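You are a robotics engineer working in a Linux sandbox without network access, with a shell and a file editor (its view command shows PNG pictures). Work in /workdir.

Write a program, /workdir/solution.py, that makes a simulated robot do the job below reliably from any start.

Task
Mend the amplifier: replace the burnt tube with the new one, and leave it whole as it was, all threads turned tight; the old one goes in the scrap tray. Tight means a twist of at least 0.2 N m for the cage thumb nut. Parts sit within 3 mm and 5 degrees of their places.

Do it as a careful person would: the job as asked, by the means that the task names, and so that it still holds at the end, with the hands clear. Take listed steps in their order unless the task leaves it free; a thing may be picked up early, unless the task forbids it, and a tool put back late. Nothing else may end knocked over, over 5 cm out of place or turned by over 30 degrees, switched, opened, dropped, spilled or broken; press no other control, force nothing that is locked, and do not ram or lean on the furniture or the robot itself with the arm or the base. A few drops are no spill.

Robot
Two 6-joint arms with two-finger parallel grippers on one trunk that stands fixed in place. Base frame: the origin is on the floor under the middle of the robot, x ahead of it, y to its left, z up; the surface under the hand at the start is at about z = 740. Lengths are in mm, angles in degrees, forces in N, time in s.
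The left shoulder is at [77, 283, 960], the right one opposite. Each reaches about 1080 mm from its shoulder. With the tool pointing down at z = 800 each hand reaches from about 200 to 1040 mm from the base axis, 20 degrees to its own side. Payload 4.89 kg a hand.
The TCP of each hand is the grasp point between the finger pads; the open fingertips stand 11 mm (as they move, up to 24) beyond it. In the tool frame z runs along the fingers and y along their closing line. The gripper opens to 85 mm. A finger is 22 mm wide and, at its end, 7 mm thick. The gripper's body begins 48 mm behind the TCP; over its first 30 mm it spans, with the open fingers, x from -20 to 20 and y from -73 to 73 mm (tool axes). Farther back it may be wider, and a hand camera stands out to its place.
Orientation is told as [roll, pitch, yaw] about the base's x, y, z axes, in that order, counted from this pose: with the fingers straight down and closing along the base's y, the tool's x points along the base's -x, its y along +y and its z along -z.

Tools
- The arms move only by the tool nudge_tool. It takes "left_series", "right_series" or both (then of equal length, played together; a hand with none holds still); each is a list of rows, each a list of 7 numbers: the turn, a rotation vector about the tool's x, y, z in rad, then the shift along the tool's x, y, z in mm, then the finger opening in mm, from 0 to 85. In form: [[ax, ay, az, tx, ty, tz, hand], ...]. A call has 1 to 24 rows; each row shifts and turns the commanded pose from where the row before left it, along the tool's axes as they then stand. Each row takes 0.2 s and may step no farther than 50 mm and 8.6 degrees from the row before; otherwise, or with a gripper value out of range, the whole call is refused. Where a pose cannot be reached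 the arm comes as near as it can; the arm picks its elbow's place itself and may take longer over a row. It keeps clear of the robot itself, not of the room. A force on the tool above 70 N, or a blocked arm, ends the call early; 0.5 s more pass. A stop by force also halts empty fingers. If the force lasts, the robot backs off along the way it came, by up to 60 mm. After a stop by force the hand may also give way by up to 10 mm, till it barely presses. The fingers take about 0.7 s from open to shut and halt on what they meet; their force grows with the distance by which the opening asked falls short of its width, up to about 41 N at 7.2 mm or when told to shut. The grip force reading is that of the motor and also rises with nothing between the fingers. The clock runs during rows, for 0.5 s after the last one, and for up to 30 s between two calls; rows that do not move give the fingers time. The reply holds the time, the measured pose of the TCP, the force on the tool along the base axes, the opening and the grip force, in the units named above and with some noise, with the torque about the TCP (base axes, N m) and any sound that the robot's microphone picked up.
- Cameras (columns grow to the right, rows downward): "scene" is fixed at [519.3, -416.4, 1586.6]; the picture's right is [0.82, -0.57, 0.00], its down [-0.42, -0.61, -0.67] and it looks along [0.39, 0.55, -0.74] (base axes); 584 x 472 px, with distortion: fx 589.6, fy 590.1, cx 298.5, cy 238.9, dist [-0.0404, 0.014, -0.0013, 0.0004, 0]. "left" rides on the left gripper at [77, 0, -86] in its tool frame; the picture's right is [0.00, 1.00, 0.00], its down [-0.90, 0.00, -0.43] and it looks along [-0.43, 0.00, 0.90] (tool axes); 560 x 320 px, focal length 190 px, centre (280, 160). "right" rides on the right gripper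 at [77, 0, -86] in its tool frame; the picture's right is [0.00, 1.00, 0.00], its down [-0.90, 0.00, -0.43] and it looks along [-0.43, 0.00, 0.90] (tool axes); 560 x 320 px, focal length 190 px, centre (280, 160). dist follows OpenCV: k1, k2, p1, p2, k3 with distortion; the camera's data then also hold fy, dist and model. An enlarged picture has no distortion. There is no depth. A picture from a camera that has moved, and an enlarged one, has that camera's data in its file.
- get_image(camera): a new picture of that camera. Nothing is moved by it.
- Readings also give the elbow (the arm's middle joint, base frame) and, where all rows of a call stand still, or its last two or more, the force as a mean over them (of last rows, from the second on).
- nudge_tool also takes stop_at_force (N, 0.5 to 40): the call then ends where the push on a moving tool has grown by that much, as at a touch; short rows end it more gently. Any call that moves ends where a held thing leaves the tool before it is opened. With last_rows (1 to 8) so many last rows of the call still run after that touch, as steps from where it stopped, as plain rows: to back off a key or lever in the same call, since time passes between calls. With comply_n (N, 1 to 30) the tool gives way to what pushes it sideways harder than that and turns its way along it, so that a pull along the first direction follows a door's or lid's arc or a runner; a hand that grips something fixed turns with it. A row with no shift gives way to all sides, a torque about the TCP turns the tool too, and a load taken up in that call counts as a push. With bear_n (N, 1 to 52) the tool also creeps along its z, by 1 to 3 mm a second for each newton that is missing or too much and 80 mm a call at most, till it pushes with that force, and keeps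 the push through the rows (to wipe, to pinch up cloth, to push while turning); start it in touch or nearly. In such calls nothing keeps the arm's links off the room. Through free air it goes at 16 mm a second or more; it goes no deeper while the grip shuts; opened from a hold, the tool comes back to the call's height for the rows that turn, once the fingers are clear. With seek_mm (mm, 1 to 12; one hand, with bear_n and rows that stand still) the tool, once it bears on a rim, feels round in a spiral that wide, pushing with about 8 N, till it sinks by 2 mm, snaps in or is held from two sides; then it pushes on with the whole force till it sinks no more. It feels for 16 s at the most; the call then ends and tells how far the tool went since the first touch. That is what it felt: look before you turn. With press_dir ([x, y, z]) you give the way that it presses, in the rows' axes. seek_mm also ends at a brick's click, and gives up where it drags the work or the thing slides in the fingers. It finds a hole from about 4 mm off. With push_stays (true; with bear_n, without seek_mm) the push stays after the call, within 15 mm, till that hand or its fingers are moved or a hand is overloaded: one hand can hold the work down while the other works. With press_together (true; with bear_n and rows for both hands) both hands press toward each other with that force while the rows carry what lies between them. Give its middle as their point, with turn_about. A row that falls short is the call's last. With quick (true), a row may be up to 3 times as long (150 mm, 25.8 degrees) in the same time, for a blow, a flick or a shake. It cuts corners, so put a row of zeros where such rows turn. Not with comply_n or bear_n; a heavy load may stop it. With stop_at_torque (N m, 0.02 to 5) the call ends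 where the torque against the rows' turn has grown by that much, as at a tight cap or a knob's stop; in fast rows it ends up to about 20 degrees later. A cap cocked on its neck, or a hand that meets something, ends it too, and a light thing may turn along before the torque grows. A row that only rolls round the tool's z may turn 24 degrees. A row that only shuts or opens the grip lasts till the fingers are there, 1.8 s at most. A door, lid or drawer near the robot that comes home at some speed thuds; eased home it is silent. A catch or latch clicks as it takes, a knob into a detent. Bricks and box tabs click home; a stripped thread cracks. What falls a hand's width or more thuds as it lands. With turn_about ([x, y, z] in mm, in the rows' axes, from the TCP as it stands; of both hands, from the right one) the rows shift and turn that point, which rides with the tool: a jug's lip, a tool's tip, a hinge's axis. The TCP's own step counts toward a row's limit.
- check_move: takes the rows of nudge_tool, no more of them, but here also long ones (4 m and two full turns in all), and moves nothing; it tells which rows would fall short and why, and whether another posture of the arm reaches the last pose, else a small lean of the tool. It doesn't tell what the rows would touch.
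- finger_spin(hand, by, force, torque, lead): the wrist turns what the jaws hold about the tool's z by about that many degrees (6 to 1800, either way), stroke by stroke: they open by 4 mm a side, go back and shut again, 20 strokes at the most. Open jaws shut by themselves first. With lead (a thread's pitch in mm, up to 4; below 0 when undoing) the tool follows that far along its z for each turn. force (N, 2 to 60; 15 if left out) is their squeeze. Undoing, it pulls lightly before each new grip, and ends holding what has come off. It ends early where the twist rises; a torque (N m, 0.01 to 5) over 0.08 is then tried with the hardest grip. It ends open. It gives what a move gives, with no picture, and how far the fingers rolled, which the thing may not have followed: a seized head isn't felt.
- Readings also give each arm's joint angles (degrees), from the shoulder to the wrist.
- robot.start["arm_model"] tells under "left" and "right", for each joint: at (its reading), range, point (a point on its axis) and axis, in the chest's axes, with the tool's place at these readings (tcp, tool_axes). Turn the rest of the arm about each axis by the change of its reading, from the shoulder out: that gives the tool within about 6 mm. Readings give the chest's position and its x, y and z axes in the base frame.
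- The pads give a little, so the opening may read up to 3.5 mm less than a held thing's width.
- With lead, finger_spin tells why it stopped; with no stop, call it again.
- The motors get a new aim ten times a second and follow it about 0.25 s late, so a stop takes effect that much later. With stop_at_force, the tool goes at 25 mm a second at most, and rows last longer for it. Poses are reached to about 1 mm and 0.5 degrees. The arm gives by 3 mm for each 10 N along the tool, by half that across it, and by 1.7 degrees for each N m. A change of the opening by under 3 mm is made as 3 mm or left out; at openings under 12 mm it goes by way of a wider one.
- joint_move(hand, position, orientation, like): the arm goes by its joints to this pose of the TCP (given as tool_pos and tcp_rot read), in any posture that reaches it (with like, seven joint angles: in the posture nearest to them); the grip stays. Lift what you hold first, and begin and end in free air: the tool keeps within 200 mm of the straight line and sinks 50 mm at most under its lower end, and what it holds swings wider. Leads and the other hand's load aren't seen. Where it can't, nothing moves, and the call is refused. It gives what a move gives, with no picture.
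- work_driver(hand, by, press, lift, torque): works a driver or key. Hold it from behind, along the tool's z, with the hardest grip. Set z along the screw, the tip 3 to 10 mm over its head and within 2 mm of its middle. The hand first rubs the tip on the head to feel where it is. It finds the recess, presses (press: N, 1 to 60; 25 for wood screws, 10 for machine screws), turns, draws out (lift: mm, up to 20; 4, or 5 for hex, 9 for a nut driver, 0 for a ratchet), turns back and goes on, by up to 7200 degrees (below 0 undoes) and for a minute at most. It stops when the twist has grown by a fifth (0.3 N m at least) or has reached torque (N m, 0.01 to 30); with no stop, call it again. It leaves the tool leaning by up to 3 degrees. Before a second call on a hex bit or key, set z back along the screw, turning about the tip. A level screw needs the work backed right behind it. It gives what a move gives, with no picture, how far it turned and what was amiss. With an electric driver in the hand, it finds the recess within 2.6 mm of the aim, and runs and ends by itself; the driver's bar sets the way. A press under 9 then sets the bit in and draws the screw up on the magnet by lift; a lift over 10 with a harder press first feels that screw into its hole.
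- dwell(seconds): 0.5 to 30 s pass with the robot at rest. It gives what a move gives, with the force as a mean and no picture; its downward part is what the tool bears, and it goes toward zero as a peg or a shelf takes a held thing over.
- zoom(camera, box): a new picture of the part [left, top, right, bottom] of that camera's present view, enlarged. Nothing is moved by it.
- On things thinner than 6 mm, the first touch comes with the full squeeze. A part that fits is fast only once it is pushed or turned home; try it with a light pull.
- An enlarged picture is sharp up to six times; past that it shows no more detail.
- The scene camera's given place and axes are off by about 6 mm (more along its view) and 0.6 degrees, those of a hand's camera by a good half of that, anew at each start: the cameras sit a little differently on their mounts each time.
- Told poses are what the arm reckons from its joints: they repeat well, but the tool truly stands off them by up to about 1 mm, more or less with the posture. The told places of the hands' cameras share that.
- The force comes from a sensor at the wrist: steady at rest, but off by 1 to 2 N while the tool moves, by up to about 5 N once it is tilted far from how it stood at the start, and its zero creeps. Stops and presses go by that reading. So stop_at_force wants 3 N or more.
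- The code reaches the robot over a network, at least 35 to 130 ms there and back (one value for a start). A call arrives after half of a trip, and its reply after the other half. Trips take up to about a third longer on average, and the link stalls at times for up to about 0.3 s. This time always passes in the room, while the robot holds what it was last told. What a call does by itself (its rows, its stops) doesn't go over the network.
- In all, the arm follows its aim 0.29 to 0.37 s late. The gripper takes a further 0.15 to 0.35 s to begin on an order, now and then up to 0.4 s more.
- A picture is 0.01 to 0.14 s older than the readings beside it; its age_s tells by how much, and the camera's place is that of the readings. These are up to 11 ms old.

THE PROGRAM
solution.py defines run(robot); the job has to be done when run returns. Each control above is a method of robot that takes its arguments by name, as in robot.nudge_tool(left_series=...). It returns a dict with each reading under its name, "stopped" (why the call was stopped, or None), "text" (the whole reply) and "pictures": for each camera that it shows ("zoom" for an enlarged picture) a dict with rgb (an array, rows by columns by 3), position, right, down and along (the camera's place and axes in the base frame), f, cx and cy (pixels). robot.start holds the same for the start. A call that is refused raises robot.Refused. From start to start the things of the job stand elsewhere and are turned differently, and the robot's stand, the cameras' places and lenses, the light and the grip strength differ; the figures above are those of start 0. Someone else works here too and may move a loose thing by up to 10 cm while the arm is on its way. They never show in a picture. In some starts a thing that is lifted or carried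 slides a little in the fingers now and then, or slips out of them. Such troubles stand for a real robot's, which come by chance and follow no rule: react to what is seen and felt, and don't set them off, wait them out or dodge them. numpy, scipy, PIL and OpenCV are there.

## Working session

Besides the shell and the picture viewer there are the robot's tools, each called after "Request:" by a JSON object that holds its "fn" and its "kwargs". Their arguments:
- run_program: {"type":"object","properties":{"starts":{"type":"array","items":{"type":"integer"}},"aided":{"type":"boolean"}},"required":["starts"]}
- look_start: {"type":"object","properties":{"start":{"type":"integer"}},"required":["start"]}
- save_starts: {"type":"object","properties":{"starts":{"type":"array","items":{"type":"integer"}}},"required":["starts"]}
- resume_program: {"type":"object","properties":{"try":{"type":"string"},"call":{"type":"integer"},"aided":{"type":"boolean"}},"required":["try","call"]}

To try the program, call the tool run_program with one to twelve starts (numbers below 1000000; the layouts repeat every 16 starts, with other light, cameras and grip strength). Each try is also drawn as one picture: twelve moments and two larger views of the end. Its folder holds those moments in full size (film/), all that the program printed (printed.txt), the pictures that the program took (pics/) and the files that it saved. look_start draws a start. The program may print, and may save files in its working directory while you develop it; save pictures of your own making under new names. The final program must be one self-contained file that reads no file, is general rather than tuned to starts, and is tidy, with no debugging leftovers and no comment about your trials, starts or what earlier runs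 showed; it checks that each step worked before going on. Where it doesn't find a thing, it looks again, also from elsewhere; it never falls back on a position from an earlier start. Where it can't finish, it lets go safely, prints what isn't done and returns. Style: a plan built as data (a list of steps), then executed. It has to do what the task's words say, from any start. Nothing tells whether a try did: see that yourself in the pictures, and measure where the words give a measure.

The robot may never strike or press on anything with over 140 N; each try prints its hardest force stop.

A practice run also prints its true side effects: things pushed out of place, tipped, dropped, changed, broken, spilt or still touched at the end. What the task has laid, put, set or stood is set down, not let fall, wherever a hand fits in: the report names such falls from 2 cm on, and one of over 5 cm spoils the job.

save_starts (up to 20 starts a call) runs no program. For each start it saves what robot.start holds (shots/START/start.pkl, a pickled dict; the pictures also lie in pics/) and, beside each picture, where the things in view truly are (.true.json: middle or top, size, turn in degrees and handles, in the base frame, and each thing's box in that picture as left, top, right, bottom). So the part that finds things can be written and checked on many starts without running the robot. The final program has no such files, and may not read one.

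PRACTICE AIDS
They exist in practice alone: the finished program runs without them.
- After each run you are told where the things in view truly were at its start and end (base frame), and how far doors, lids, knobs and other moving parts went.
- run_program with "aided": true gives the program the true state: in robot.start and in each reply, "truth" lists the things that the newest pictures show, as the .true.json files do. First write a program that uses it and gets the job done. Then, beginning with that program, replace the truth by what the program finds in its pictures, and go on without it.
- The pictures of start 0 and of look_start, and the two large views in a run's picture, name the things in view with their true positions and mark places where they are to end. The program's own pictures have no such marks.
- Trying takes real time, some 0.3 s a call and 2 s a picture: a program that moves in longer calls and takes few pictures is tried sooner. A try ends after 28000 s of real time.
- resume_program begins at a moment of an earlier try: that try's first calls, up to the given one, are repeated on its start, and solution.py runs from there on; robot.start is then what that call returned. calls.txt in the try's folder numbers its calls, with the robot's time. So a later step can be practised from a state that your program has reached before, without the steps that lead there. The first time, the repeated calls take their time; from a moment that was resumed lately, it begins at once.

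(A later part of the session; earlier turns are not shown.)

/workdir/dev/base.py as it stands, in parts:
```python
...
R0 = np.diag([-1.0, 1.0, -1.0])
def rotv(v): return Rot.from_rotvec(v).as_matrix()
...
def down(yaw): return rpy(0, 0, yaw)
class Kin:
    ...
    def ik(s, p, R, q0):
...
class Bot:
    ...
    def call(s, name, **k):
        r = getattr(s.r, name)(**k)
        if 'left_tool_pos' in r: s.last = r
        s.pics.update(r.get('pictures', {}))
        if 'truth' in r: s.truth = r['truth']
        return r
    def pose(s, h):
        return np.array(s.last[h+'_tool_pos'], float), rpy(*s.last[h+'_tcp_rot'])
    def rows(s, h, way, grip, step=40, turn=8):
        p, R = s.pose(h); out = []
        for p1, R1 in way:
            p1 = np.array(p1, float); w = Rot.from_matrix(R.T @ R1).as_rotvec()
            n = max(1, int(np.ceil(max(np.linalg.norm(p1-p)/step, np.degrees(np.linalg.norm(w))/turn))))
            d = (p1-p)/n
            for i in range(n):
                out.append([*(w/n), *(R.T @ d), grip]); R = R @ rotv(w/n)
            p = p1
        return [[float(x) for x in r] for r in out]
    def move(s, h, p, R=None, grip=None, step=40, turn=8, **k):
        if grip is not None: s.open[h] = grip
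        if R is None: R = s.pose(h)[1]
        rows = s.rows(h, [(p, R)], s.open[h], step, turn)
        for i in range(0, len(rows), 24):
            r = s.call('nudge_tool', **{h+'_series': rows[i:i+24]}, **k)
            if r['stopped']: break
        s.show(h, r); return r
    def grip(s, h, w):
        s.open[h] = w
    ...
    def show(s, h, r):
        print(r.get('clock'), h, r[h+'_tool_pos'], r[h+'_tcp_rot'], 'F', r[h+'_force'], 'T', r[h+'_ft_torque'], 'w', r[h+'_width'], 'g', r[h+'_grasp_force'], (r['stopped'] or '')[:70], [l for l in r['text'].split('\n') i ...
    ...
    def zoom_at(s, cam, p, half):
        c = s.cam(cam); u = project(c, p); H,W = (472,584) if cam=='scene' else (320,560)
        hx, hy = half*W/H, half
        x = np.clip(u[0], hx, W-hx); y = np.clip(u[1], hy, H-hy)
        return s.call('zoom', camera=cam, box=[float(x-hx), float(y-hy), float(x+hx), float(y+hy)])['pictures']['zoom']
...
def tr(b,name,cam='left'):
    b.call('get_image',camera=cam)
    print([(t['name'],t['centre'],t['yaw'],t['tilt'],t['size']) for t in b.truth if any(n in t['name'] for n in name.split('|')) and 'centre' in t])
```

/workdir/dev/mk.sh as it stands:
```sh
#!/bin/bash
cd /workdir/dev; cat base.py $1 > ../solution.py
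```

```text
start 8: the program ran to its end; ended at 64 s after 68 calls; force stops 0; side effects: none; picture: runs/008_start8/film.png
truly, at the start (base frame, mm): black tube cage middle [870.0, 140.0, 836.0], turned -90.0 degrees; new tube middle [887.0, -112.0, 762.0], turned -55.0 degrees; red screening can middle [870.0, 140.0, 833.0], turned -90.0 degrees; cage thumb nut middle [870.0, 214.0, 879.0], turned -90.0 degrees; cage thumb nut middle [870.0, 66.0, 879.0], turned -90.0 degrees; amp scrap top [960.0, -150.0, 755.0], turned -90.0 degrees
truly, at the end (base frame, mm): black tube cage middle [870.0, 140.0, 836.0], turned -90.0 degrees; new tube middle [700.0, -99.0, 750.0], turned 124.0 degrees; red screening can middle [870.0, 140.0, 833.0], turned -90.0 degrees; cage thumb nut middle [870.0, 214.0, 879.0], turned -90.0 degrees; cage thumb nut middle [870.0, 66.0, 879.0], turned -90.0 degrees; amp scrap top [960.0, -150.0, 755.0], turned -90.0 degrees; scrap tray middle [960.0, -150.0, 765.0], turned -90.0 degrees; amplifier chassis middle [895.0, 140.0, 818.0], turned -90.0 degrees; amplifier repair board middle [940.0, 140.0, 751.0], turned -90.0 degrees
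over 2.5 [887.0, -112.0, 762.0] -56.0 90 in hand [-87.3 -21.2 167.5] w 85.1
near 4.4 [887.0, -112.0, 762.0] -56.0 90 in hand [ 0.7 -0.7 65.2] w 85.1
gripped 9.5 [886.0, -111.0, 762.0] 125.0 90 in hand [ 0.9  0.7 17.7] w 21.6
lifted 11.4 [887.0, -112.0, 811.0] 124.0 90 in hand [ 0.7 -0.  18. ] w 21.1
carried 13.4 [649.0, -101.0, 814.0] 125.0 90 in hand [ 0.8  0.3 17.2] w 21.1
carried 15.3 [650.0, -250.0, 813.0] 124.0 90 in hand [ 0.6  0.7 17.3] w 21.1
carried 17.1 [698.0, -100.0, 812.0] 125.0 90 in hand [ 1.1  0.3 17.2] w 21.1
STOP stopped in row 1 (right hand): the force on the tool changed by as much as was asked; the commanded pose now lies on the row's line, as far along as the tool got
released 22.8 [685.0, -79.0, 751.0] 124.0 90 in hand [ 1.9 25.4 87.3] w 33.7
near 24.6 [685.0, -79.0, 751.0] 124.0 90 in hand [-0.4  0.1 64.8] w 85.1
gripped 29.7 [685.0, -78.0, 751.0] 124.0 90 in hand [-1.1  0.2 16.8] w 20.9
lifted 31.6 [685.0, -78.0, 801.0] 124.0 90 in hand [-0.9  0.  16.8] w 20.9
carried 32.9 [651.0, -99.0, 813.0] 124.0 90 in hand [-1.1  0.7 17.1] w 20.9
carried 34.6 [650.0, -250.0, 813.0] 124.0 90 in hand [-0.3  0.1 17.1] w 20.9
carried 36.3 [700.0, -99.0, 813.0] 124.0 90 in hand [-0.3 -0.5 17.2] w 20.9
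STOP stopped in row 1 (right hand): the force on the tool changed by as much as was asked; the commanded pose now lies on the row's line, as far along as the tool got
released 42.3 [700.0, -100.0, 750.0] 124.0 90 in hand [-0.7 -0.1 87.3] w 34.3
near 44.3 [700.0, -100.0, 750.0] 124.0 90 in hand [-0.1 -0.4 65.8] w 85.1
gripped 49.6 [700.0, -100.0, 750.0] 124.0 90 in hand [-0.   0.  17.3] w 20.9
lifted 51.4 [700.0, -100.0, 800.0] 124.0 90 in hand [ 0.3  0.6 17. ] w 20.9
carried 52.7 [650.0, -100.0, 814.0] 124.0 90 in hand [-0.3  0.6 16.9] w 20.9
carried 54.4 [650.0, -249.0, 813.0] 124.0 90 in hand [-0.   0.5 16.2] w 20.9
carried 57.1 [700.0, -100.0, 814.0] 124.0 90 in hand [-0.5  0.6 16.5] w 20.9
STOP stopped in row 1 (right hand): the force on the tool changed by as much as was asked; the commanded pose now lies on the row's line, as far along as the tool got
released 64.0 [700.0, -99.0, 750.0] 124.0 90 in hand [-0.6  0.4 86.5] w 34.3

start 9: the program ran to its end; ended at 61 s after 68 calls; force stops 0; side effects: none; picture: runs/008_start9/film.png
truly, at the start (base frame, mm): black tube cage middle [870.0, 140.0, 836.0], turned -90.0 degrees; new tube middle [849.0, -121.0, 762.0], turned -64.0 degrees; red screening can middle [870.0, 140.0, 833.0], turned -90.0 degrees; cage thumb nut middle [870.0, 214.0, 879.0], turned -90.0 degrees; cage thumb nut middle [870.0, 66.0, 879.0], turned -90.0 degrees; amp scrap top [932.0, -85.0, 755.0], turned -84.0 degrees; amplifier chassis middle [895.0, 140.0, 818.0], turned -90.0 degrees; scrap tray middle [932.0, -85.0, 765.0], turned -84.0 degrees
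truly, at the end (base frame, mm): black tube cage middle [870.0, 140.0, 836.0], turned -90.0 degrees; new tube middle [701.0, -100.0, 750.0], turned -64.0 degrees; red screening can middle [870.0, 140.0, 833.0], turned -90.0 degrees; cage thumb nut middle [870.0, 214.0, 879.0], turned -90.0 degrees; cage thumb nut middle [870.0, 66.0, 879.0], turned -90.0 degrees; amp scrap top [932.0, -85.0, 755.0], turned -84.0 degrees; scrap tray middle [932.0, -85.0, 765.0], turned -84.0 degrees; amplifier chassis middle [895.0, 140.0, 818.0], turned -90.0 degrees; amplifier repair board middle [940.0, 140.0, 751.0], turned -90.0 degrees
over 1.9 [849.0, -121.0, 762.0] -64.0 90 in hand [-50.1 -31.7 167.8] w 85.2
near 3.5 [849.0, -121.0, 762.0] -64.0 90 in hand [ 0.2  0.9 65.6] w 85.2
gripped 8.6 [849.0, -122.0, 762.0] -62.0 90 in hand [ 0.4 -0.8 17. ] w 21.6
lifted 10.3 [849.0, -121.0, 812.0] -62.0 90 in hand [-0.  -0.2 17.1] w 21.6
carried 12.1 [649.0, -102.0, 813.0] -63.0 90 in hand [ 0.8 -0.3 16.5] w 21.6
carried 13.7 [651.0, -250.0, 814.0] -58.0 90 in hand [ 0.3 -0.2 17. ] w 21.6
carried 15.4 [700.0, -99.0, 813.0] -63.0 90 in hand [-0.1 -0.3 17.5] w 21.6
STOP stopped in row 1 (right hand): the force on the tool changed by as much as was asked; the commanded pose now lies on the row's line, as far along as the tool got
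released 21.0 [703.0, -108.0, 751.0] -64.0 90 in hand [ 0.7 -8.1 87.2] w 33.5
near 22.6 [703.0, -108.0, 751.0] -64.0 90 in hand [ 0.1 -0.  64.8] w 85.2
gripped 27.6 [703.0, -108.0, 750.0] -64.0 90 in hand [ 0.4  0.3 18. ] w 20.8
lifted 29.3 [703.0, -110.0, 800.0] -64.0 90 in hand [ 0.3 -1.  18. ] w 20.8
carried 30.5 [650.0, -100.0, 812.0] -64.0 90 in hand [ 0.5 -0.  18. ] w 20.8
carried 32.1 [650.0, -251.0, 812.0] -64.0 90 in hand [ 0.6 -0.1 17.7] w 20.8
carried 34.6 [699.0, -101.0, 813.0] -64.0 90 in hand [ 0.5 -0.2 17.3] w 20.8
STOP stopped in row 1 (right hand): the force on the tool changed by as much as was asked; the commanded pose now lies on the row's line, as far along as the tool got
released 41.1 [700.0, -100.0, 750.0] -64.0 90 in hand [ 0.3  0.2 87.7] w 34.5
near 42.7 [700.0, -100.0, 750.0] -64.0 90 in hand [ 0.2 -0.1 65.4] w 85.2
gripped 47.7 [700.0, -100.0, 750.0] -64.0 90 in hand [-0.4  0.  16.2] w 20.8
lifted 49.4 [701.0, -100.0, 801.0] -64.0 90 in hand [-0.7  0.2 15.3] w 20.8
carried 50.6 [651.0, -100.0, 815.0] -64.0 90 in hand [-0.8 -0.5 15.3] w 20.8
carried 52.3 [650.0, -251.0, 814.0] -64.0 90 in hand [-0.6 -0.7 15.3] w 20.8
carried 54.8 [701.0, -101.0, 815.0] -64.0 90 in hand [-0.5 -0.6 15. ] w 20.8
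STOP stopped in row 1 (right hand): the force on the tool changed by as much as was asked; the commanded pose now lies on the row's line, as far along as the tool got
released 61.3 [701.0, -100.0, 750.0] -64.0 90 in hand [-1.1 -0.3 85.9] w 34.5

start 10: the program ran to its end; ended at 60 s after 68 calls; force stops 0; side effects: none; picture: runs/008_start10/film.png
truly, at the start (base frame, mm): black tube cage middle [870.0, 140.0, 836.0], turned -90.0 degrees; new tube middle [819.0, -34.0, 762.0], turned -10.0 degrees; red screening can middle [870.0, 140.0, 833.0], turned -90.0 degrees; cage thumb nut middle [870.0, 214.0, 879.0], turned -90.0 degrees; cage thumb nut middle [870.0, 66.0, 879.0], turned -90.0 degrees; amp scrap top [960.0, -150.0, 755.0], turned -90.0 degrees
truly, at the end (base frame, mm): black tube cage middle [870.0, 140.0, 836.0], turned -90.0 degrees; new tube middle [700.0, -100.0, 750.0], turned -11.0 degrees; red screening can middle [870.0, 140.0, 833.0], turned -90.0 degrees; cage thumb nut middle [870.0, 214.0, 879.0], turned -90.0 degrees; cage thumb nut middle [870.0, 66.0, 879.0], turned -90.0 degrees; amp scrap top [960.0, -150.0, 755.0], turned -90.0 degrees; scrap tray middle [960.0, -150.0, 765.0], turned -90.0 degrees; amplifier chassis middle [895.0, 140.0, 818.0], turned -90.0 degrees; amplifier repair board middle [940.0, 140.0, 751.0], turned -90.0 degrees
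over 3.1 [820.0, -34.0, 762.0] -11.0 90 in hand [-20.1  55.7 168.8] w 85.2
near 6.6 [820.0, -34.0, 762.0] -11.0 90 in hand [-0.   0.7 64.2] w 85.2
STOP stopped in row 1 (right hand): the force on the tool changed by as much as was asked; the commanded pose now lies on the row's line, as far along as the tool got
gripped 11.7 [822.0, -34.0, 762.0] -11.0 90 in hand [-0.3 -0.7 25.7] w 20.0
lifted 13.3 [821.0, -34.0, 809.0] -10.0 90 in hand [ 0.1 -0.6 26.5] w 19.6
carried 15.0 [651.0, -101.0, 803.0] -12.0 90 in hand [ 0.1 -0.8 26.3] w 19.6
carried 16.5 [650.0, -250.0, 804.0] -11.0 90 in hand [ 0.8  0.3 26.9] w 19.6
carried 18.0 [701.0, -99.0, 803.0] -11.0 90 in hand [ 0.1 -0.2 26.7] w 19.6
STOP stopped in row 1 (right hand): the force on the tool changed by as much as was asked; the commanded pose now lies on the row's line, as far along as the tool got
released 23.0 [705.0, -102.0, 751.0] -11.0 90 in hand [ 1.7 -4.9 95.7] w 34.0
near 24.6 [705.0, -102.0, 751.0] -11.0 90 in hand [ 0.2  0.2 65. ] w 85.2
gripped 29.2 [705.0, -102.0, 751.0] -11.0 90 in hand [ 0.2 -0.  17.4] w 20.8
lifted 30.8 [705.0, -102.0, 800.0] -11.0 90 in hand [ 0.  -0.3 18.1] w 20.8
carried 32.0 [650.0, -100.0, 812.0] -11.0 90 in hand [ 0.2 -0.2 17.2] w 20.8
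carried 33.5 [650.0, -250.0, 813.0] -11.0 90 in hand [-0.4  0.3 18.3] w 20.8
carried 35.8 [701.0, -101.0, 812.0] -11.0 90 in hand [ 0.2 -0.6 17.8] w 20.8
STOP stopped in row 1 (right hand): the force on the tool changed by as much as was asked; the commanded pose now lies on the row's line, as far along as the tool got
released 41.8 [699.0, -100.0, 750.0] -11.0 90 in hand [ 0.2  0.7 88.7] w 34.4
near 43.4 [699.0, -100.0, 750.0] -11.0 90 in hand [-0.5 -0.3 64.7] w 85.2
gripped 48.3 [700.0, -100.0, 750.0] -11.0 90 in hand [ 0.3 -0.5 17.6] w 20.8
lifted 49.9 [699.0, -100.0, 801.0] -11.0 90 in hand [-0.  -0.  17.1] w 20.8
carried 51.0 [650.0, -100.0, 812.0] -11.0 90 in hand [ 0.3  0.7 17.3] w 20.8
carried 52.5 [649.0, -250.0, 813.0] -11.0 90 in hand [-0.4  0.3 17. ] w 20.8
carried 54.0 [701.0, -99.0, 813.0] -11.0 90 in hand [-0.3 -0.6 17. ] w 20.8
STOP stopped in row 1 (right hand): the force on the tool changed by as much as was asked; the commanded pose now lies on the row's line, as far along as the tool got
released 59.4 [700.0, -100.0, 750.0] -11.0 90 in hand [ 0.2  0.5 87.4] w 34.4

start 11: the program ran to its end; ended at 58 s after 68 calls; force stops 0; side effects: none; picture: runs/008_start11/film.png
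truly, at the start (base frame, mm): black tube cage middle [870.0, 140.0, 836.0], turned -90.0 degrees; new tube middle [883.0, -85.0, 762.0], turned 109.0 degrees; red screening can middle [870.0, 140.0, 833.0], turned -90.0 degrees; cage thumb nut middle [870.0, 214.0, 879.0], turned -90.0 degrees; cage thumb nut middle [870.0, 66.0, 879.0], turned -90.0 degrees; amp scrap top [960.0, -150.0, 755.0], turned -90.0 degrees; amplifier chassis middle [895.0, 140.0, 818.0], turned -90.0 degrees
truly, at the end (base frame, mm): black tube cage middle [870.0, 140.0, 836.0], turned -90.0 degrees; new tube middle [700.0, -100.0, 751.0], turned 109.0 degrees; red screening can middle [870.0, 140.0, 833.0], turned -90.0 degrees; cage thumb nut middle [870.0, 214.0, 879.0], turned -90.0 degrees; cage thumb nut middle [870.0, 66.0, 879.0], turned -90.0 degrees; amp scrap top [960.0, -150.0, 755.0], turned -90.0 degrees; scrap tray middle [960.0, -150.0, 765.0], turned -90.0 degrees; amplifier chassis middle [895.0, 140.0, 818.0], turned -90.0 degrees; amplifier repair board middle [940.0, 140.0, 751.0], turned -90.0 degrees
over 2.1 [883.0, -85.0, 762.0] 109.0 90 in hand [-83.9   4.8 167.4] w 85.3
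near 3.7 [883.0, -85.0, 762.0] 109.0 90 in hand [ 0.6  0.6 65.7] w 85.3
STOP stopped in row 1 (right hand): the force on the tool changed by as much as was asked; the commanded pose now lies on the row's line, as far along as the tool got
gripped 8.9 [883.0, -84.0, 762.0] 109.0 90 in hand [-0.4  0.2 25.3] w 20.0
lifted 10.6 [883.0, -85.0, 811.0] 109.0 90 in hand [-0.1 -0.2 25.5] w 20.0
carried 12.5 [650.0, -100.0, 804.0] 110.0 90 in hand [-0.1  0.5 25.7] w 20.0
carried 14.1 [650.0, -250.0, 804.0] 110.0 90 in hand [ 0.5 -0.2 25.7] w 20.0
carried 15.9 [700.0, -100.0, 804.0] 107.0 90 in hand [ 0.2  0.2 26.1] w 20.0
STOP stopped in row 1 (right hand): the force on the tool changed by as much as was asked; the commanded pose now lies on the row's line, as far along as the tool got
released 21.3 [700.0, -100.0, 751.0] 109.0 90 in hand [ 1.   0.1 95.8] w 34.3
near 22.9 [700.0, -100.0, 751.0] 109.0 90 in hand [-0.6 -0.7 64.5] w 85.3
gripped 28.0 [701.0, -100.0, 751.0] 109.0 90 in hand [-0.8  0.1 17.6] w 21.3
lifted 29.7 [700.0, -100.0, 800.0] 109.0 90 in hand [ 0.1  0.3 18.4] w 21.3
carried 30.9 [651.0, -100.0, 812.0] 109.0 90 in hand [-0.3 -0.2 18.3] w 21.3
carried 32.4 [651.0, -250.0, 811.0] 109.0 90 in hand [-1.   0.3 18.5] w 21.3
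carried 34.2 [700.0, -99.0, 812.0] 109.0 90 in hand [-0.3  0.4 17.6] w 21.3
STOP stopped in row 1 (right hand): the force on the tool changed by as much as was asked; the commanded pose now lies on the row's line, as far along as the tool got
released 39.6 [700.0, -98.0, 751.0] 109.0 90 in hand [-1.   1.9 87.6] w 34.3
near 41.4 [700.0, -98.0, 751.0] 109.0 90 in hand [ 0.   0.2 64.6] w 85.3
gripped 46.2 [700.0, -98.0, 751.0] 109.0 90 in hand [-0.2  0.2 16.8] w 21.3
lifted 47.9 [700.0, -98.0, 801.0] 109.0 90 in hand [ 0.1  0.2 16.6] w 21.3
carried 49.1 [650.0, -100.0, 814.0] 109.0 90 in hand [ 0.3  0.5 16.4] w 21.3
carried 50.7 [650.0, -250.0, 813.0] 109.0 90 in hand [ 0.3  0.5 17.3] w 21.3
carried 52.5 [699.0, -100.0, 813.0] 109.0 90 in hand [ 0.8 -0.1 17.1] w 21.3
STOP stopped in row 1 (right hand): the force on the tool changed by as much as was asked; the commanded pose now lies on the row's line, as far along as the tool got
released 58.2 [700.0, -100.0, 751.0] 109.0 90 in hand [ 0.7  1.1 86.6] w 34.3

start 12: the program ran to its end; ended at 58 s after 68 calls; force stops 0; side effects: none; picture: runs/008_start12/film.png
truly, at the start (base frame, mm): black tube cage middle [870.0, 140.0, 836.0], turned -90.0 degrees; new tube middle [744.0, -60.0, 751.0], turned -11.0 degrees; red screening can middle [870.0, 140.0, 833.0], turned -90.0 degrees; cage thumb nut middle [870.0, 214.0, 879.0], turned -90.0 degrees; cage thumb nut middle [870.0, 66.0, 879.0], turned -90.0 degrees; amp scrap top [933.0, -105.0, 755.0], turned 82.0 degrees
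truly, at the end (base frame, mm): black tube cage middle [870.0, 140.0, 836.0], turned -90.0 degrees; new tube middle [712.0, -102.0, 751.0], turned -11.0 degrees; red screening can middle [870.0, 140.0, 833.0], turned -90.0 degrees; cage thumb nut middle [870.0, 214.0, 879.0], turned -90.0 degrees; cage thumb nut middle [870.0, 66.0, 879.0], turned -90.0 degrees; amp scrap top [933.0, -105.0, 755.0], turned 82.0 degrees; scrap tray middle [933.0, -105.0, 765.0], turned 82.0 degrees; amplifier chassis middle [895.0, 140.0, 818.0], turned -90.0 degrees; amplifier repair board middle [940.0, 140.0, 751.0], turned -90.0 degrees
over 2.3 [744.0, -60.0, 751.0] -11.0 90 in hand [ 55.4  29.1 179.1] w 85.1
near 5.1 [744.0, -60.0, 751.0] -11.0 90 in hand [-0.4  0.5 65.5] w 85.1
gripped 10.1 [744.0, -60.0, 751.0] -11.0 90 in hand [ 0.4  0.4 17. ] w 20.9
lifted 11.7 [744.0, -61.0, 800.0] -11.0 90 in hand [ 0.9  0.5 17.3] w 20.9
carried 13.1 [649.0, -101.0, 813.0] -11.0 90 in hand [ 1.1  0.1 17.7] w 20.9
carried 14.6 [649.0, -250.0, 812.0] -11.0 90 in hand [ 0.3  0.6 17.9] w 20.9
carried 16.2 [700.0, -100.0, 812.0] -11.0 90 in hand [ 0.3  0.3 17.4] w 20.9
STOP stopped in row 1 (right hand): the force on the tool changed by as much as was asked; the commanded pose now lies on the row's line, as far along as the tool got
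released 21.7 [700.0, -101.0, 751.0] -11.0 90 in hand [-0.1 -0.3 86.2] w 34.6
near 23.3 [700.0, -101.0, 751.0] -11.0 90 in hand [ 0.  -0.2 65.4] w 85.1
gripped 28.3 [701.0, -101.0, 751.0] -11.0 90 in hand [ 0.1 -0.1 17.2] w 21.3
lifted 29.9 [701.0, -101.0, 801.0] -11.0 90 in hand [-0.  -0.1 17.2] w 21.3
carried 31.1 [649.0, -100.0, 813.0] -11.0 90 in hand [ 0.3  0.7 17.4] w 21.3
carried 32.8 [650.0, -250.0, 812.0] -11.0 90 in hand [ 0.2 -0.1 17.2] w 21.3
carried 34.5 [700.0, -100.0, 813.0] -11.0 90 in hand [ 0.7  0.3 17.4] w 21.3
STOP stopped in row 1 (right hand): the force on the tool changed by as much as was asked; the commanded pose now lies on the row's line, as far along as the tool got
released 40.0 [697.0, -100.0, 751.0] -11.0 90 in hand [ 0.7  3.7 86.6] w 34.6
near 41.6 [697.0, -100.0, 751.0] -11.0 90 in hand [ 0.5 -0.5 65.2] w 85.1
gripped 46.8 [697.0, -99.0, 751.0] -11.0 90 in hand [-1.2  0.3 17.3] w 21.7
lifted 48.4 [697.0, -100.0, 801.0] -11.0 90 in hand [-0.1 -0.2 17.1] w 21.7
carried 49.6 [650.0, -100.0, 813.0] -11.0 90 in hand [-0.6  0.3 17.1] w 21.7
carried 51.3 [650.0, -249.0, 812.0] -11.0 90 in hand [-0.8  0.1 17.5] w 21.7
carried 52.9 [700.0, -98.0, 813.0] -11.0 90 in hand [-1.1 -0.4 17.7] w 21.7
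STOP stopped in row 1 (right hand): the force on the tool changed by as much as was asked; the commanded pose now lies on the row's line, as far along as the tool got
released 58.4 [712.0, -102.0, 751.0] -11.0 90 in hand [ -0.5 -11.7  86.9] w 33.4
```

```bash
cd /workdir; ls runs; ls runs/$(ls runs | tail -1)
```

```text
002_start0
003_start0
004_start0
005_start0
006_start0
007_start0
008_start1
008_start10
008_start11
008_start12
008_start2
008_start3
008_start4
008_start5
008_start6
008_start7
008_start8
008_start9
calls.txt
film
film.png
log.pkl
pics
printed.txt
solution.py
```

```bash
cd /workdir/dev; cat > lg.py <<'E'
import pickle,glob,re,numpy as np,cv2
from PIL import Image, ImageDraw
def logs(run):
    out={}
    for d in glob.glob(f'/workdir/runs/{run}_start*'):
        try: out[int(d.split('start')[-1])]=pickle.load(open(d+'/log.pkl','rb'))
        except Exception as e: print(d,e)
    return dict(sorted(out.items()))
def mont(ims,cols,path='/workdir/pics/m.png',labels=None,scale=1):
    ims=[Image.fromarray(np.ascontiguousarray(i if i.ndim==3 else np.dstack([i]*3)).astype(np.uint8)) for i in ims]
    if scale!=1: ims=[i.resize((int(i.width*scale),int(i.height*scale)),Image.LANCZOS) for i in ims]
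    W=max(i.width for i in ims);H=max(i.height for i in ims)
    M=Image.new('RGB',(W*cols,H*((len(ims)+cols-1)//cols)))
    for i,im in enumerate(ims):
        if labels: ImageDraw.Draw(im).text((3,3),str(labels[i]),fill=(255,255,0))
        M.paste(im,((i%cols)*W,(i//cols)*H))
    M.save(path)
E
python3 - <<'E'
from lg import *
L=logs('008')
mont([[e for e in l if e['tag']=='over'][0]['pic']['rgb'] for l in L.values()],3,labels=list(L))
mont([[e for e in l if e['tag']=='nearzoom'][k]['pic']['rgb'] for l in L.values() for k in (0,)]+[[e for e in l if e['tag']=='nearzoom'][1]['pic']['rgb'] for l in list(L.values())[:6]]+[[e for e in l if e['tag']=='held2'][1]['pic']['rgb'] for l in list(L.values())[:2]],4,'/workdir/pics/m2.png',scale=.8)
E
```

```text
(no output)
```

View /workdir/pics/m.png

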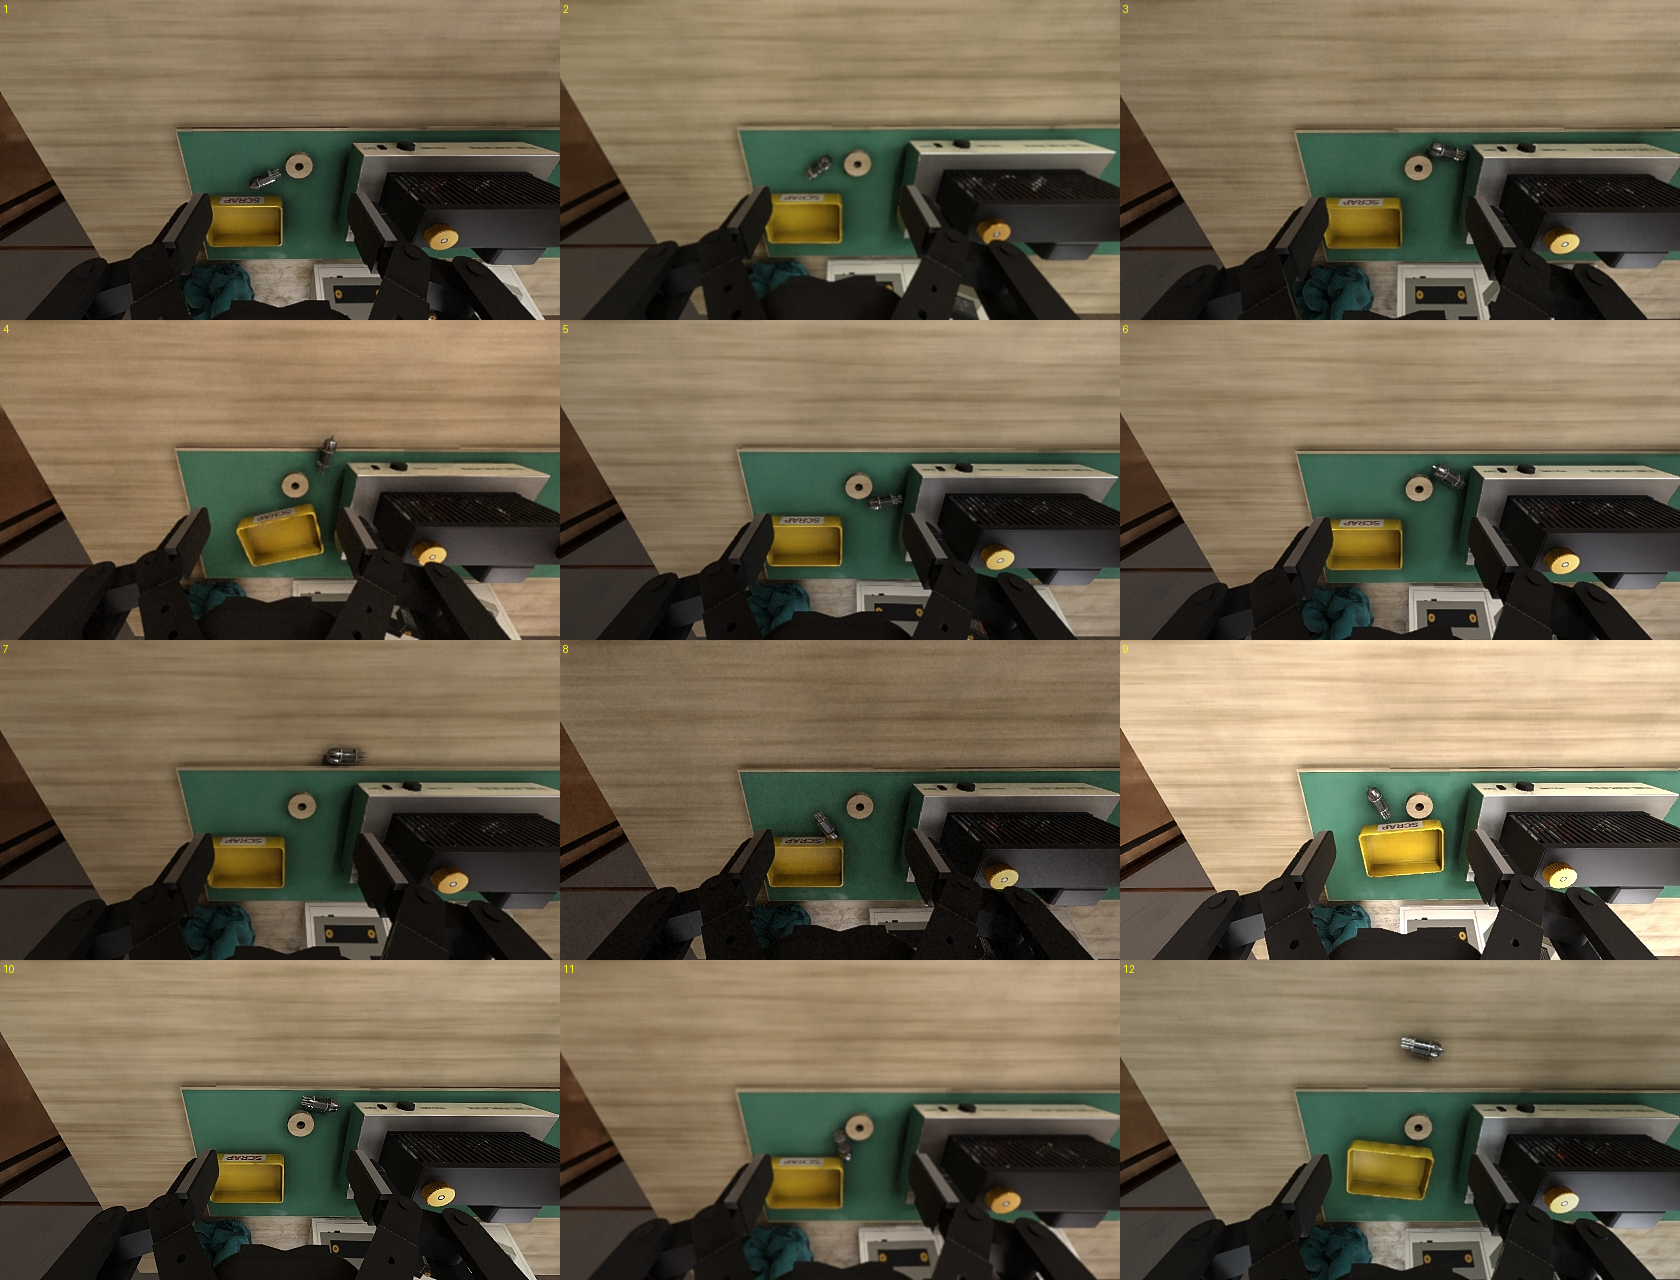

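View /workdir/pics/m2.png

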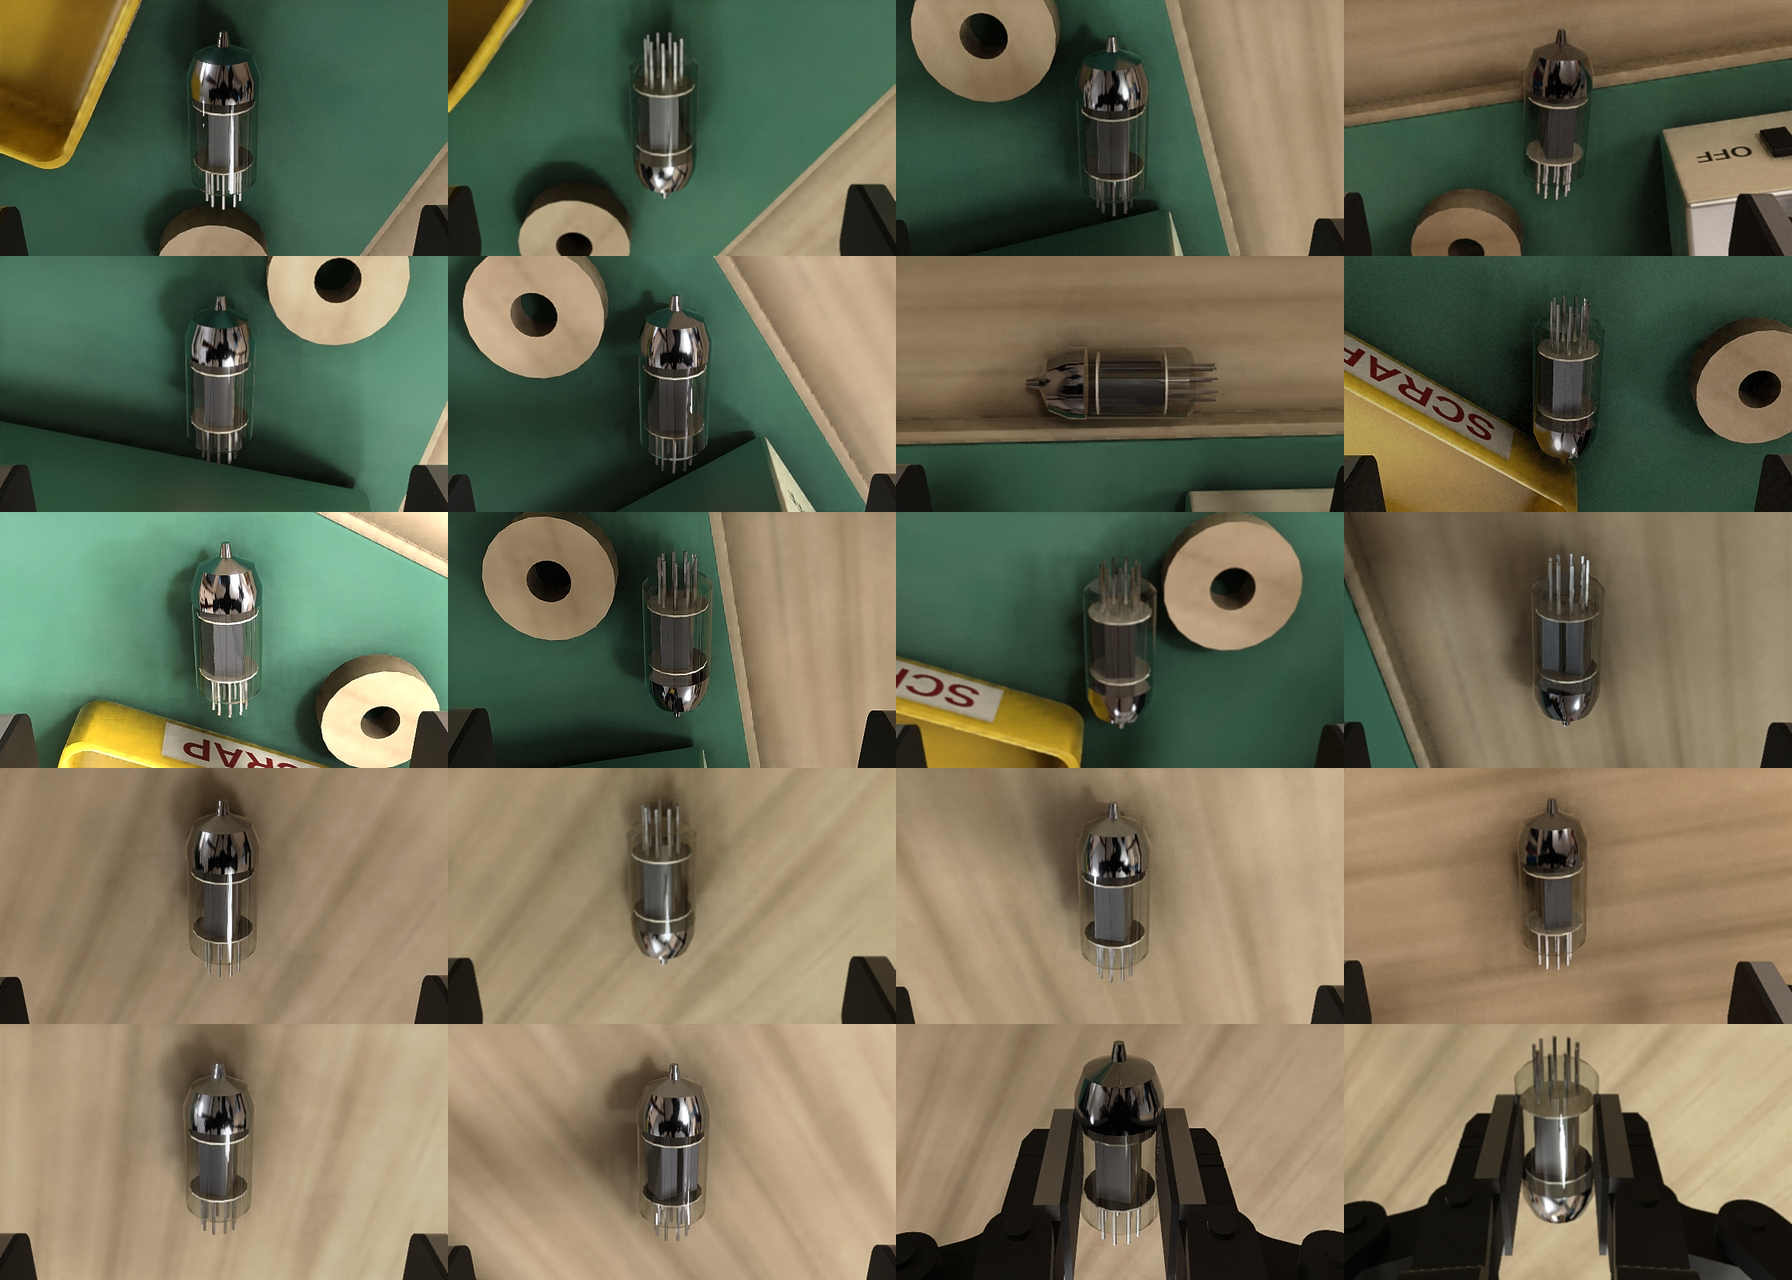

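```bash
cd /workdir/dev; python3 - <<'E'
s=open('base.py').read()
s=s.replace("""        p, R = s.pose(h); out = []
""","""        p, R = s.cmd.get(h) or s.pose(h); out = []
""")
s=s.replace("s.n=0","s.n=0; s.cmd={}")
s=s.replace("""        if R is None: R = s.pose(h)[1]
""","""        if R is None: R = (s.cmd.get(h) or s.pose(h))[1]
""")
s=s.replace("""        s.show(h, r); return r
    def grip""","""        s.cmd[h] = None if r['stopped'] or 'bear_n' in k or 'comply_n' in k else (np.array(p,float), R)
        s.show(h, r); return r
    def grip""")
open('base.py','w').write(s)
E
cat > e7.py <<'E'
def leaned(heading, lean):
    # tool whose fingers point down and toward heading; camera on the low side for lean>0
    return rotv([0,0,np.radians(heading)])@rotv([0,-np.radians(lean),0])@R0
def run(robot):
    b = Bot(robot); b.open['left']=0; h='left'
    b.call('get_image',camera='scene')
    b.move(h, [870,140,960], down(90),step=15)
    b.move(h, [900,440,960], down(90))
    b.move(h, [900,440,820], down(90))
    b.move(h, [900,440,800], down(90),stop_at_force=4)
    b.grip(h,40)
    b.move(h, [900,440,940], down(90))
    tr(b,'can')
    R=leaned(0,45); z=R[:,2]
    b.move(h, [780,140,940], R, grip=30)
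    cross=np.array([870,140,824.]); p=cross-20*z
    b.move(h, p-50*z+[0,0,10], R)
    b.zoom_at(h,[870,140,825],50)
    b.move(h, p-20*z, R)
    b.move(h, p, R,stop_at_force=5)
    b.zoom_at(h,[870,140,825],50); b.zoom_at('scene',[870,140,825],40)
    b.grip(h,0)
    for dz in (1,2,3,4,5,7,10): b.move(h,p+[0,0,dz],R)
    b.zoom_at(h,[870,140,835],50)
    tr(b,'burnt')
    # put it back: the force profile of the socket
    for dz in (7,5,4,3,2,1,0,-1,-2,-3,-4,-5,-6): 
        r=b.move(h,p+[0,0,dz],R)
        if r['left_force'][2]>45: break
    tr(b,'burnt')
    b.move(h,p+[0,0,20],R,step=3)
    b.move(h,p+[0,0,60],R); b.move(h,p+[-150,0,60],R)
    R2=leaned(0,-45); 
    c2=np.array([680,140,751.])
    b.move(h,c2-20*R2[:,2]+[0,0,120],leaned(0,0))
    b.move(h,c2-20*R2[:,2]+[0,0,20],R2)
    b.move(h,c2-20*R2[:,2]+[0,0,-5],R2,stop_at_force=3.5)
    tr(b,'burnt')
    b.grip(h,32)
    b.move(h,b.pose(h)[0]+[0,0,30],R2)
    b.zoom_at(h,c2,40); tr(b,'burnt')
    b.call('get_image',camera='scene')
E
./mk.sh e7.py; cat > t.py <<'E'
from base import *
st=pickle.load(open('../shots/0/start.pkl','rb'))
K={h:Kin(st,h) for h in('left','right')}
def leaned(heading, lean):
    return rotv([0,0,np.radians(heading)])@rotv([0,-np.radians(lean),0])@R0
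for h,c,hd,ln in [('left',(870,140,824),0,45),('left',(680,140,751),0,-45),('left',(680,140,751),90,-45),('left',(680,140,751),-90,-45),('left',(680,140,751),180,-45),('left',(700,60,751),-110,-45),('right',(870,140,824),0,45),('right',(870,190,824),0,45),('right',(870,240,824),0,45),('right',(870,240,824),0,55),('left',(960,-150,766),150,-45),('left',(950,-140,766),150,-50)]:
    R=leaned(hd,ln); q=K[h].ik(np.array(c)-20*R[:,2],R,K[h].at+[0,30,0,0,0,np.clip(hd,-150,150)*(1 if h=='left' else -1)]); print(h,c,hd,ln,None if q is None else q.round(0))
E
python3 t.py
```

```text
left (870, 140, 824) 0 45 [ 13.  51.  86. 181.  99.   9.]
left (680, 140, 751) 0 -45 [10. 68. 38. 62. 83.  7.]
left (680, 140, 751) 90 -45 [ -4.  44. 102. 142.  45.  85.]
left (680, 140, 751) -90 -45 [ 27.  56.  69. 100. 129. -54.]
left (680, 140, 751) 180 -45 None
left (700, 60, 751) -110 -45 [ 33.  58.  68. 113. 134. -72.]
right (870, 140, 824) 0 45 [ 33.  69.  46. 155. 112.  24.]
right (870, 190, 824) 0 45 [ 35.  76.  32. 147. 114.  27.]
right (870, 240, 824) 0 45 None
right (870, 240, 824) 0 55 [ 39.  90.  10. 147. 121.  25.]
left (960, -150, 766) 150 -45 None
left (950, -140, 766) 150 -50 None
```

Request:
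{"fn": "resume_program", "kwargs": {"try": "005_start0", "call": 78, "aided": true}}

```text
start 0: the program ran to its end; ended at 553 s after 51 calls; force stops 0; side effects: none; picture: runs/009_start0/film.png
truly, at the start (base frame, mm): black tube cage middle [870.0, 140.0, 836.0], turned -90.0 degrees; new tube middle [857.0, -137.0, 762.0], turned -41.0 degrees; red screening can middle [870.0, 140.0, 833.0], turned -90.0 degrees; cage thumb nut middle [870.0, 214.0, 879.0], turned -90.0 degrees; cage thumb nut middle [870.0, 66.0, 879.0], turned -90.0 degrees; amp scrap top [960.0, -150.0, 755.0], turned -90.0 degrees
truly, at the end (base frame, mm): black tube cage middle [700.0, 330.0, 776.0], turned -90.0 degrees; new tube middle [858.0, -138.0, 762.0], turned -41.0 degrees; cage thumb nut middle [850.0, 320.0, 757.0], turned 90.0 degrees; cage thumb nut middle [850.0, 370.0, 757.0], turned -89.0 degrees; burnt tube middle [686.0, 142.0, 751.0], turned -90.0 degrees; amp scrap top [960.0, -150.0, 755.0], turned -90.0 degrees; amplifier chassis middle [895.0, 140.0, 818.0], turned -90.0 degrees; amplifier repair board middle [940.0, 140.0, 751.0], turned -90.0 degrees; scrap tray middle [960.0, -150.0, 765.0], turned -90.0 degrees
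4, 139.9, 843.8] [-0.5, -45.3, 0.6] F [-1.4, -0.5, 1.6] T [0.1, 0.05, 0.08] w 21.6 g 40.8  []
530.1 left [857.0, 139.7, 842.7] [-0.5, -45.3, 0.6] F [-1.3, -0.5, 1.7] T [0.11, 0.08, 0.08] w 21.6 g 40.9  []
531.1 left [857.2, 139.8, 841.7] [-0.5, -45.3, 0.6] F [-1.4, -0.8, 1.7] T [0.13, 0.06, 0.11] w 21.6 g 41.1  []
532.0 left [857.2, 139.8, 840.6] [-0.5, -45.3, 0.6] F [-1.2, -0.9, 1.8] T [0.14, 0.09, 0.12] w 21.6 g 40.7  []
532.9 left [857.2, 139.8, 839.8] [-0.5, -45.3, 0.6] F [-1.2, -0.9, 2.5] T [0.15, 0.06, 0.13] w 21.6 g 41.2  []
533.9 left [857.2, 139.8, 839.7] [-0.5, -45.4, 0.6] F [-1.1, -0.6, 4.3] T [0.12, 0.0, 0.1] w 21.6 g 40.8  []
534.8 left [857.0, 139.8, 839.7] [-0.5, -45.5, 0.6] F [-1.0, -0.7, 6.2] T [0.14, 0.03, 0.11] w 21.6 g 40.8  []
535.7 left [857.0, 139.7, 839.6] [-0.5, -45.6, 0.6] F [-1.3, -0.6, 7.9] T [0.14, -0.03, 0.1] w 21.6 g 41.3  []
536.7 left [856.9, 139.6, 839.5] [-0.5, -45.7, 0.7] F [-1.1, -0.7, 9.6] T [0.14, -0.01, 0.12] w 21.6 g 40.7  []
537.6 left [856.9, 139.6, 839.5] [-0.5, -45.8, 0.7] F [-1.3, -0.5, 11.3] T [0.14, -0.04, 0.12] w 21.6 g 40.0  []
538.5 left [856.8, 139.6, 839.4] [-0.5, -45.9, 0.7] F [-1.6, -0.3, 13.0] T [0.14, -0.07, 0.1] w 21.6 g 40.9  []
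539.5 left [856.8, 139.7, 839.3] [-0.5, -45.9, 0.7] F [-3.1, 0.5, 15.1] T [0.13, 0.08, 0.07] w 21.6 g 40.5  ['heard: snap']
[('burnt tube', [870.0, 140.0, 829.0], -90.0, 0, [22.0, 22.0, 53.0])]
542.0 left [856.7, 139.7, 858.3] [-0.5, -45.3, 0.6] F [-1.7, -0.8, 0.9] T [0.1, -0.07, 0.08] w 21.6 g 40.6  ['heard: pop']
543.0 left [856.9, 139.7, 898.0] [-0.5, -45.3, 0.6] F [-1.8, -0.6, 1.1] T [0.1, -0.02, 0.07] w 21.6 g 41.3  []
544.5 left [706.9, 140.0, 897.6] [-0.1, -45.0, 0.3] F [-1.2, -0.5, 1.7] T [0.11, 0.07, 0.07] w 21.6 g 40.7  []
546.4 left [694.6, 139.1, 884.7] [-0.3, 0.0, 0.4] F [-0.3, -0.3, 0.3] T [0.04, -0.01, 0.04] w 21.6 g 40.8  []
548.4 left [695.4, 139.0, 784.9] [-0.1, 44.9, 0.2] F [0.6, 0.0, 0.3] T [-0.07, 0.07, 0.05] w 21.6 g 40.6  []
550.2 left [695.3, 139.2, 764.9] [0.0, 44.8, 0.3] F [-0.5, 0.2, 2.7] T [-0.05, 0.01, 0.07] w 21.6 g 40.9 stopped in row 1 (left hand): the force on the tool changed by as much []
[('burnt tube', [686.0, 139.0, 752.0], -90.0, 90, [22.0, 22.0, 53.0])]
551.6 left [695.3, 139.1, 764.8] [0.0, 44.8, 0.3] F [0.3, 0.1, 0.8] T [-0.07, 0.01, 0.09] w 32.0 g 0.0  []
552.5 left [695.3, 139.1, 794.8] [0.0, 44.8, -0.2] F [0.3, 0.0, 0.3] T [-0.08, 0.07, 0.04] w 32.0 g 0.1  []
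[('burnt tube', [686.0, 142.0, 751.0], -90.0, 90, [22.0, 22.0, 53.0])]
```

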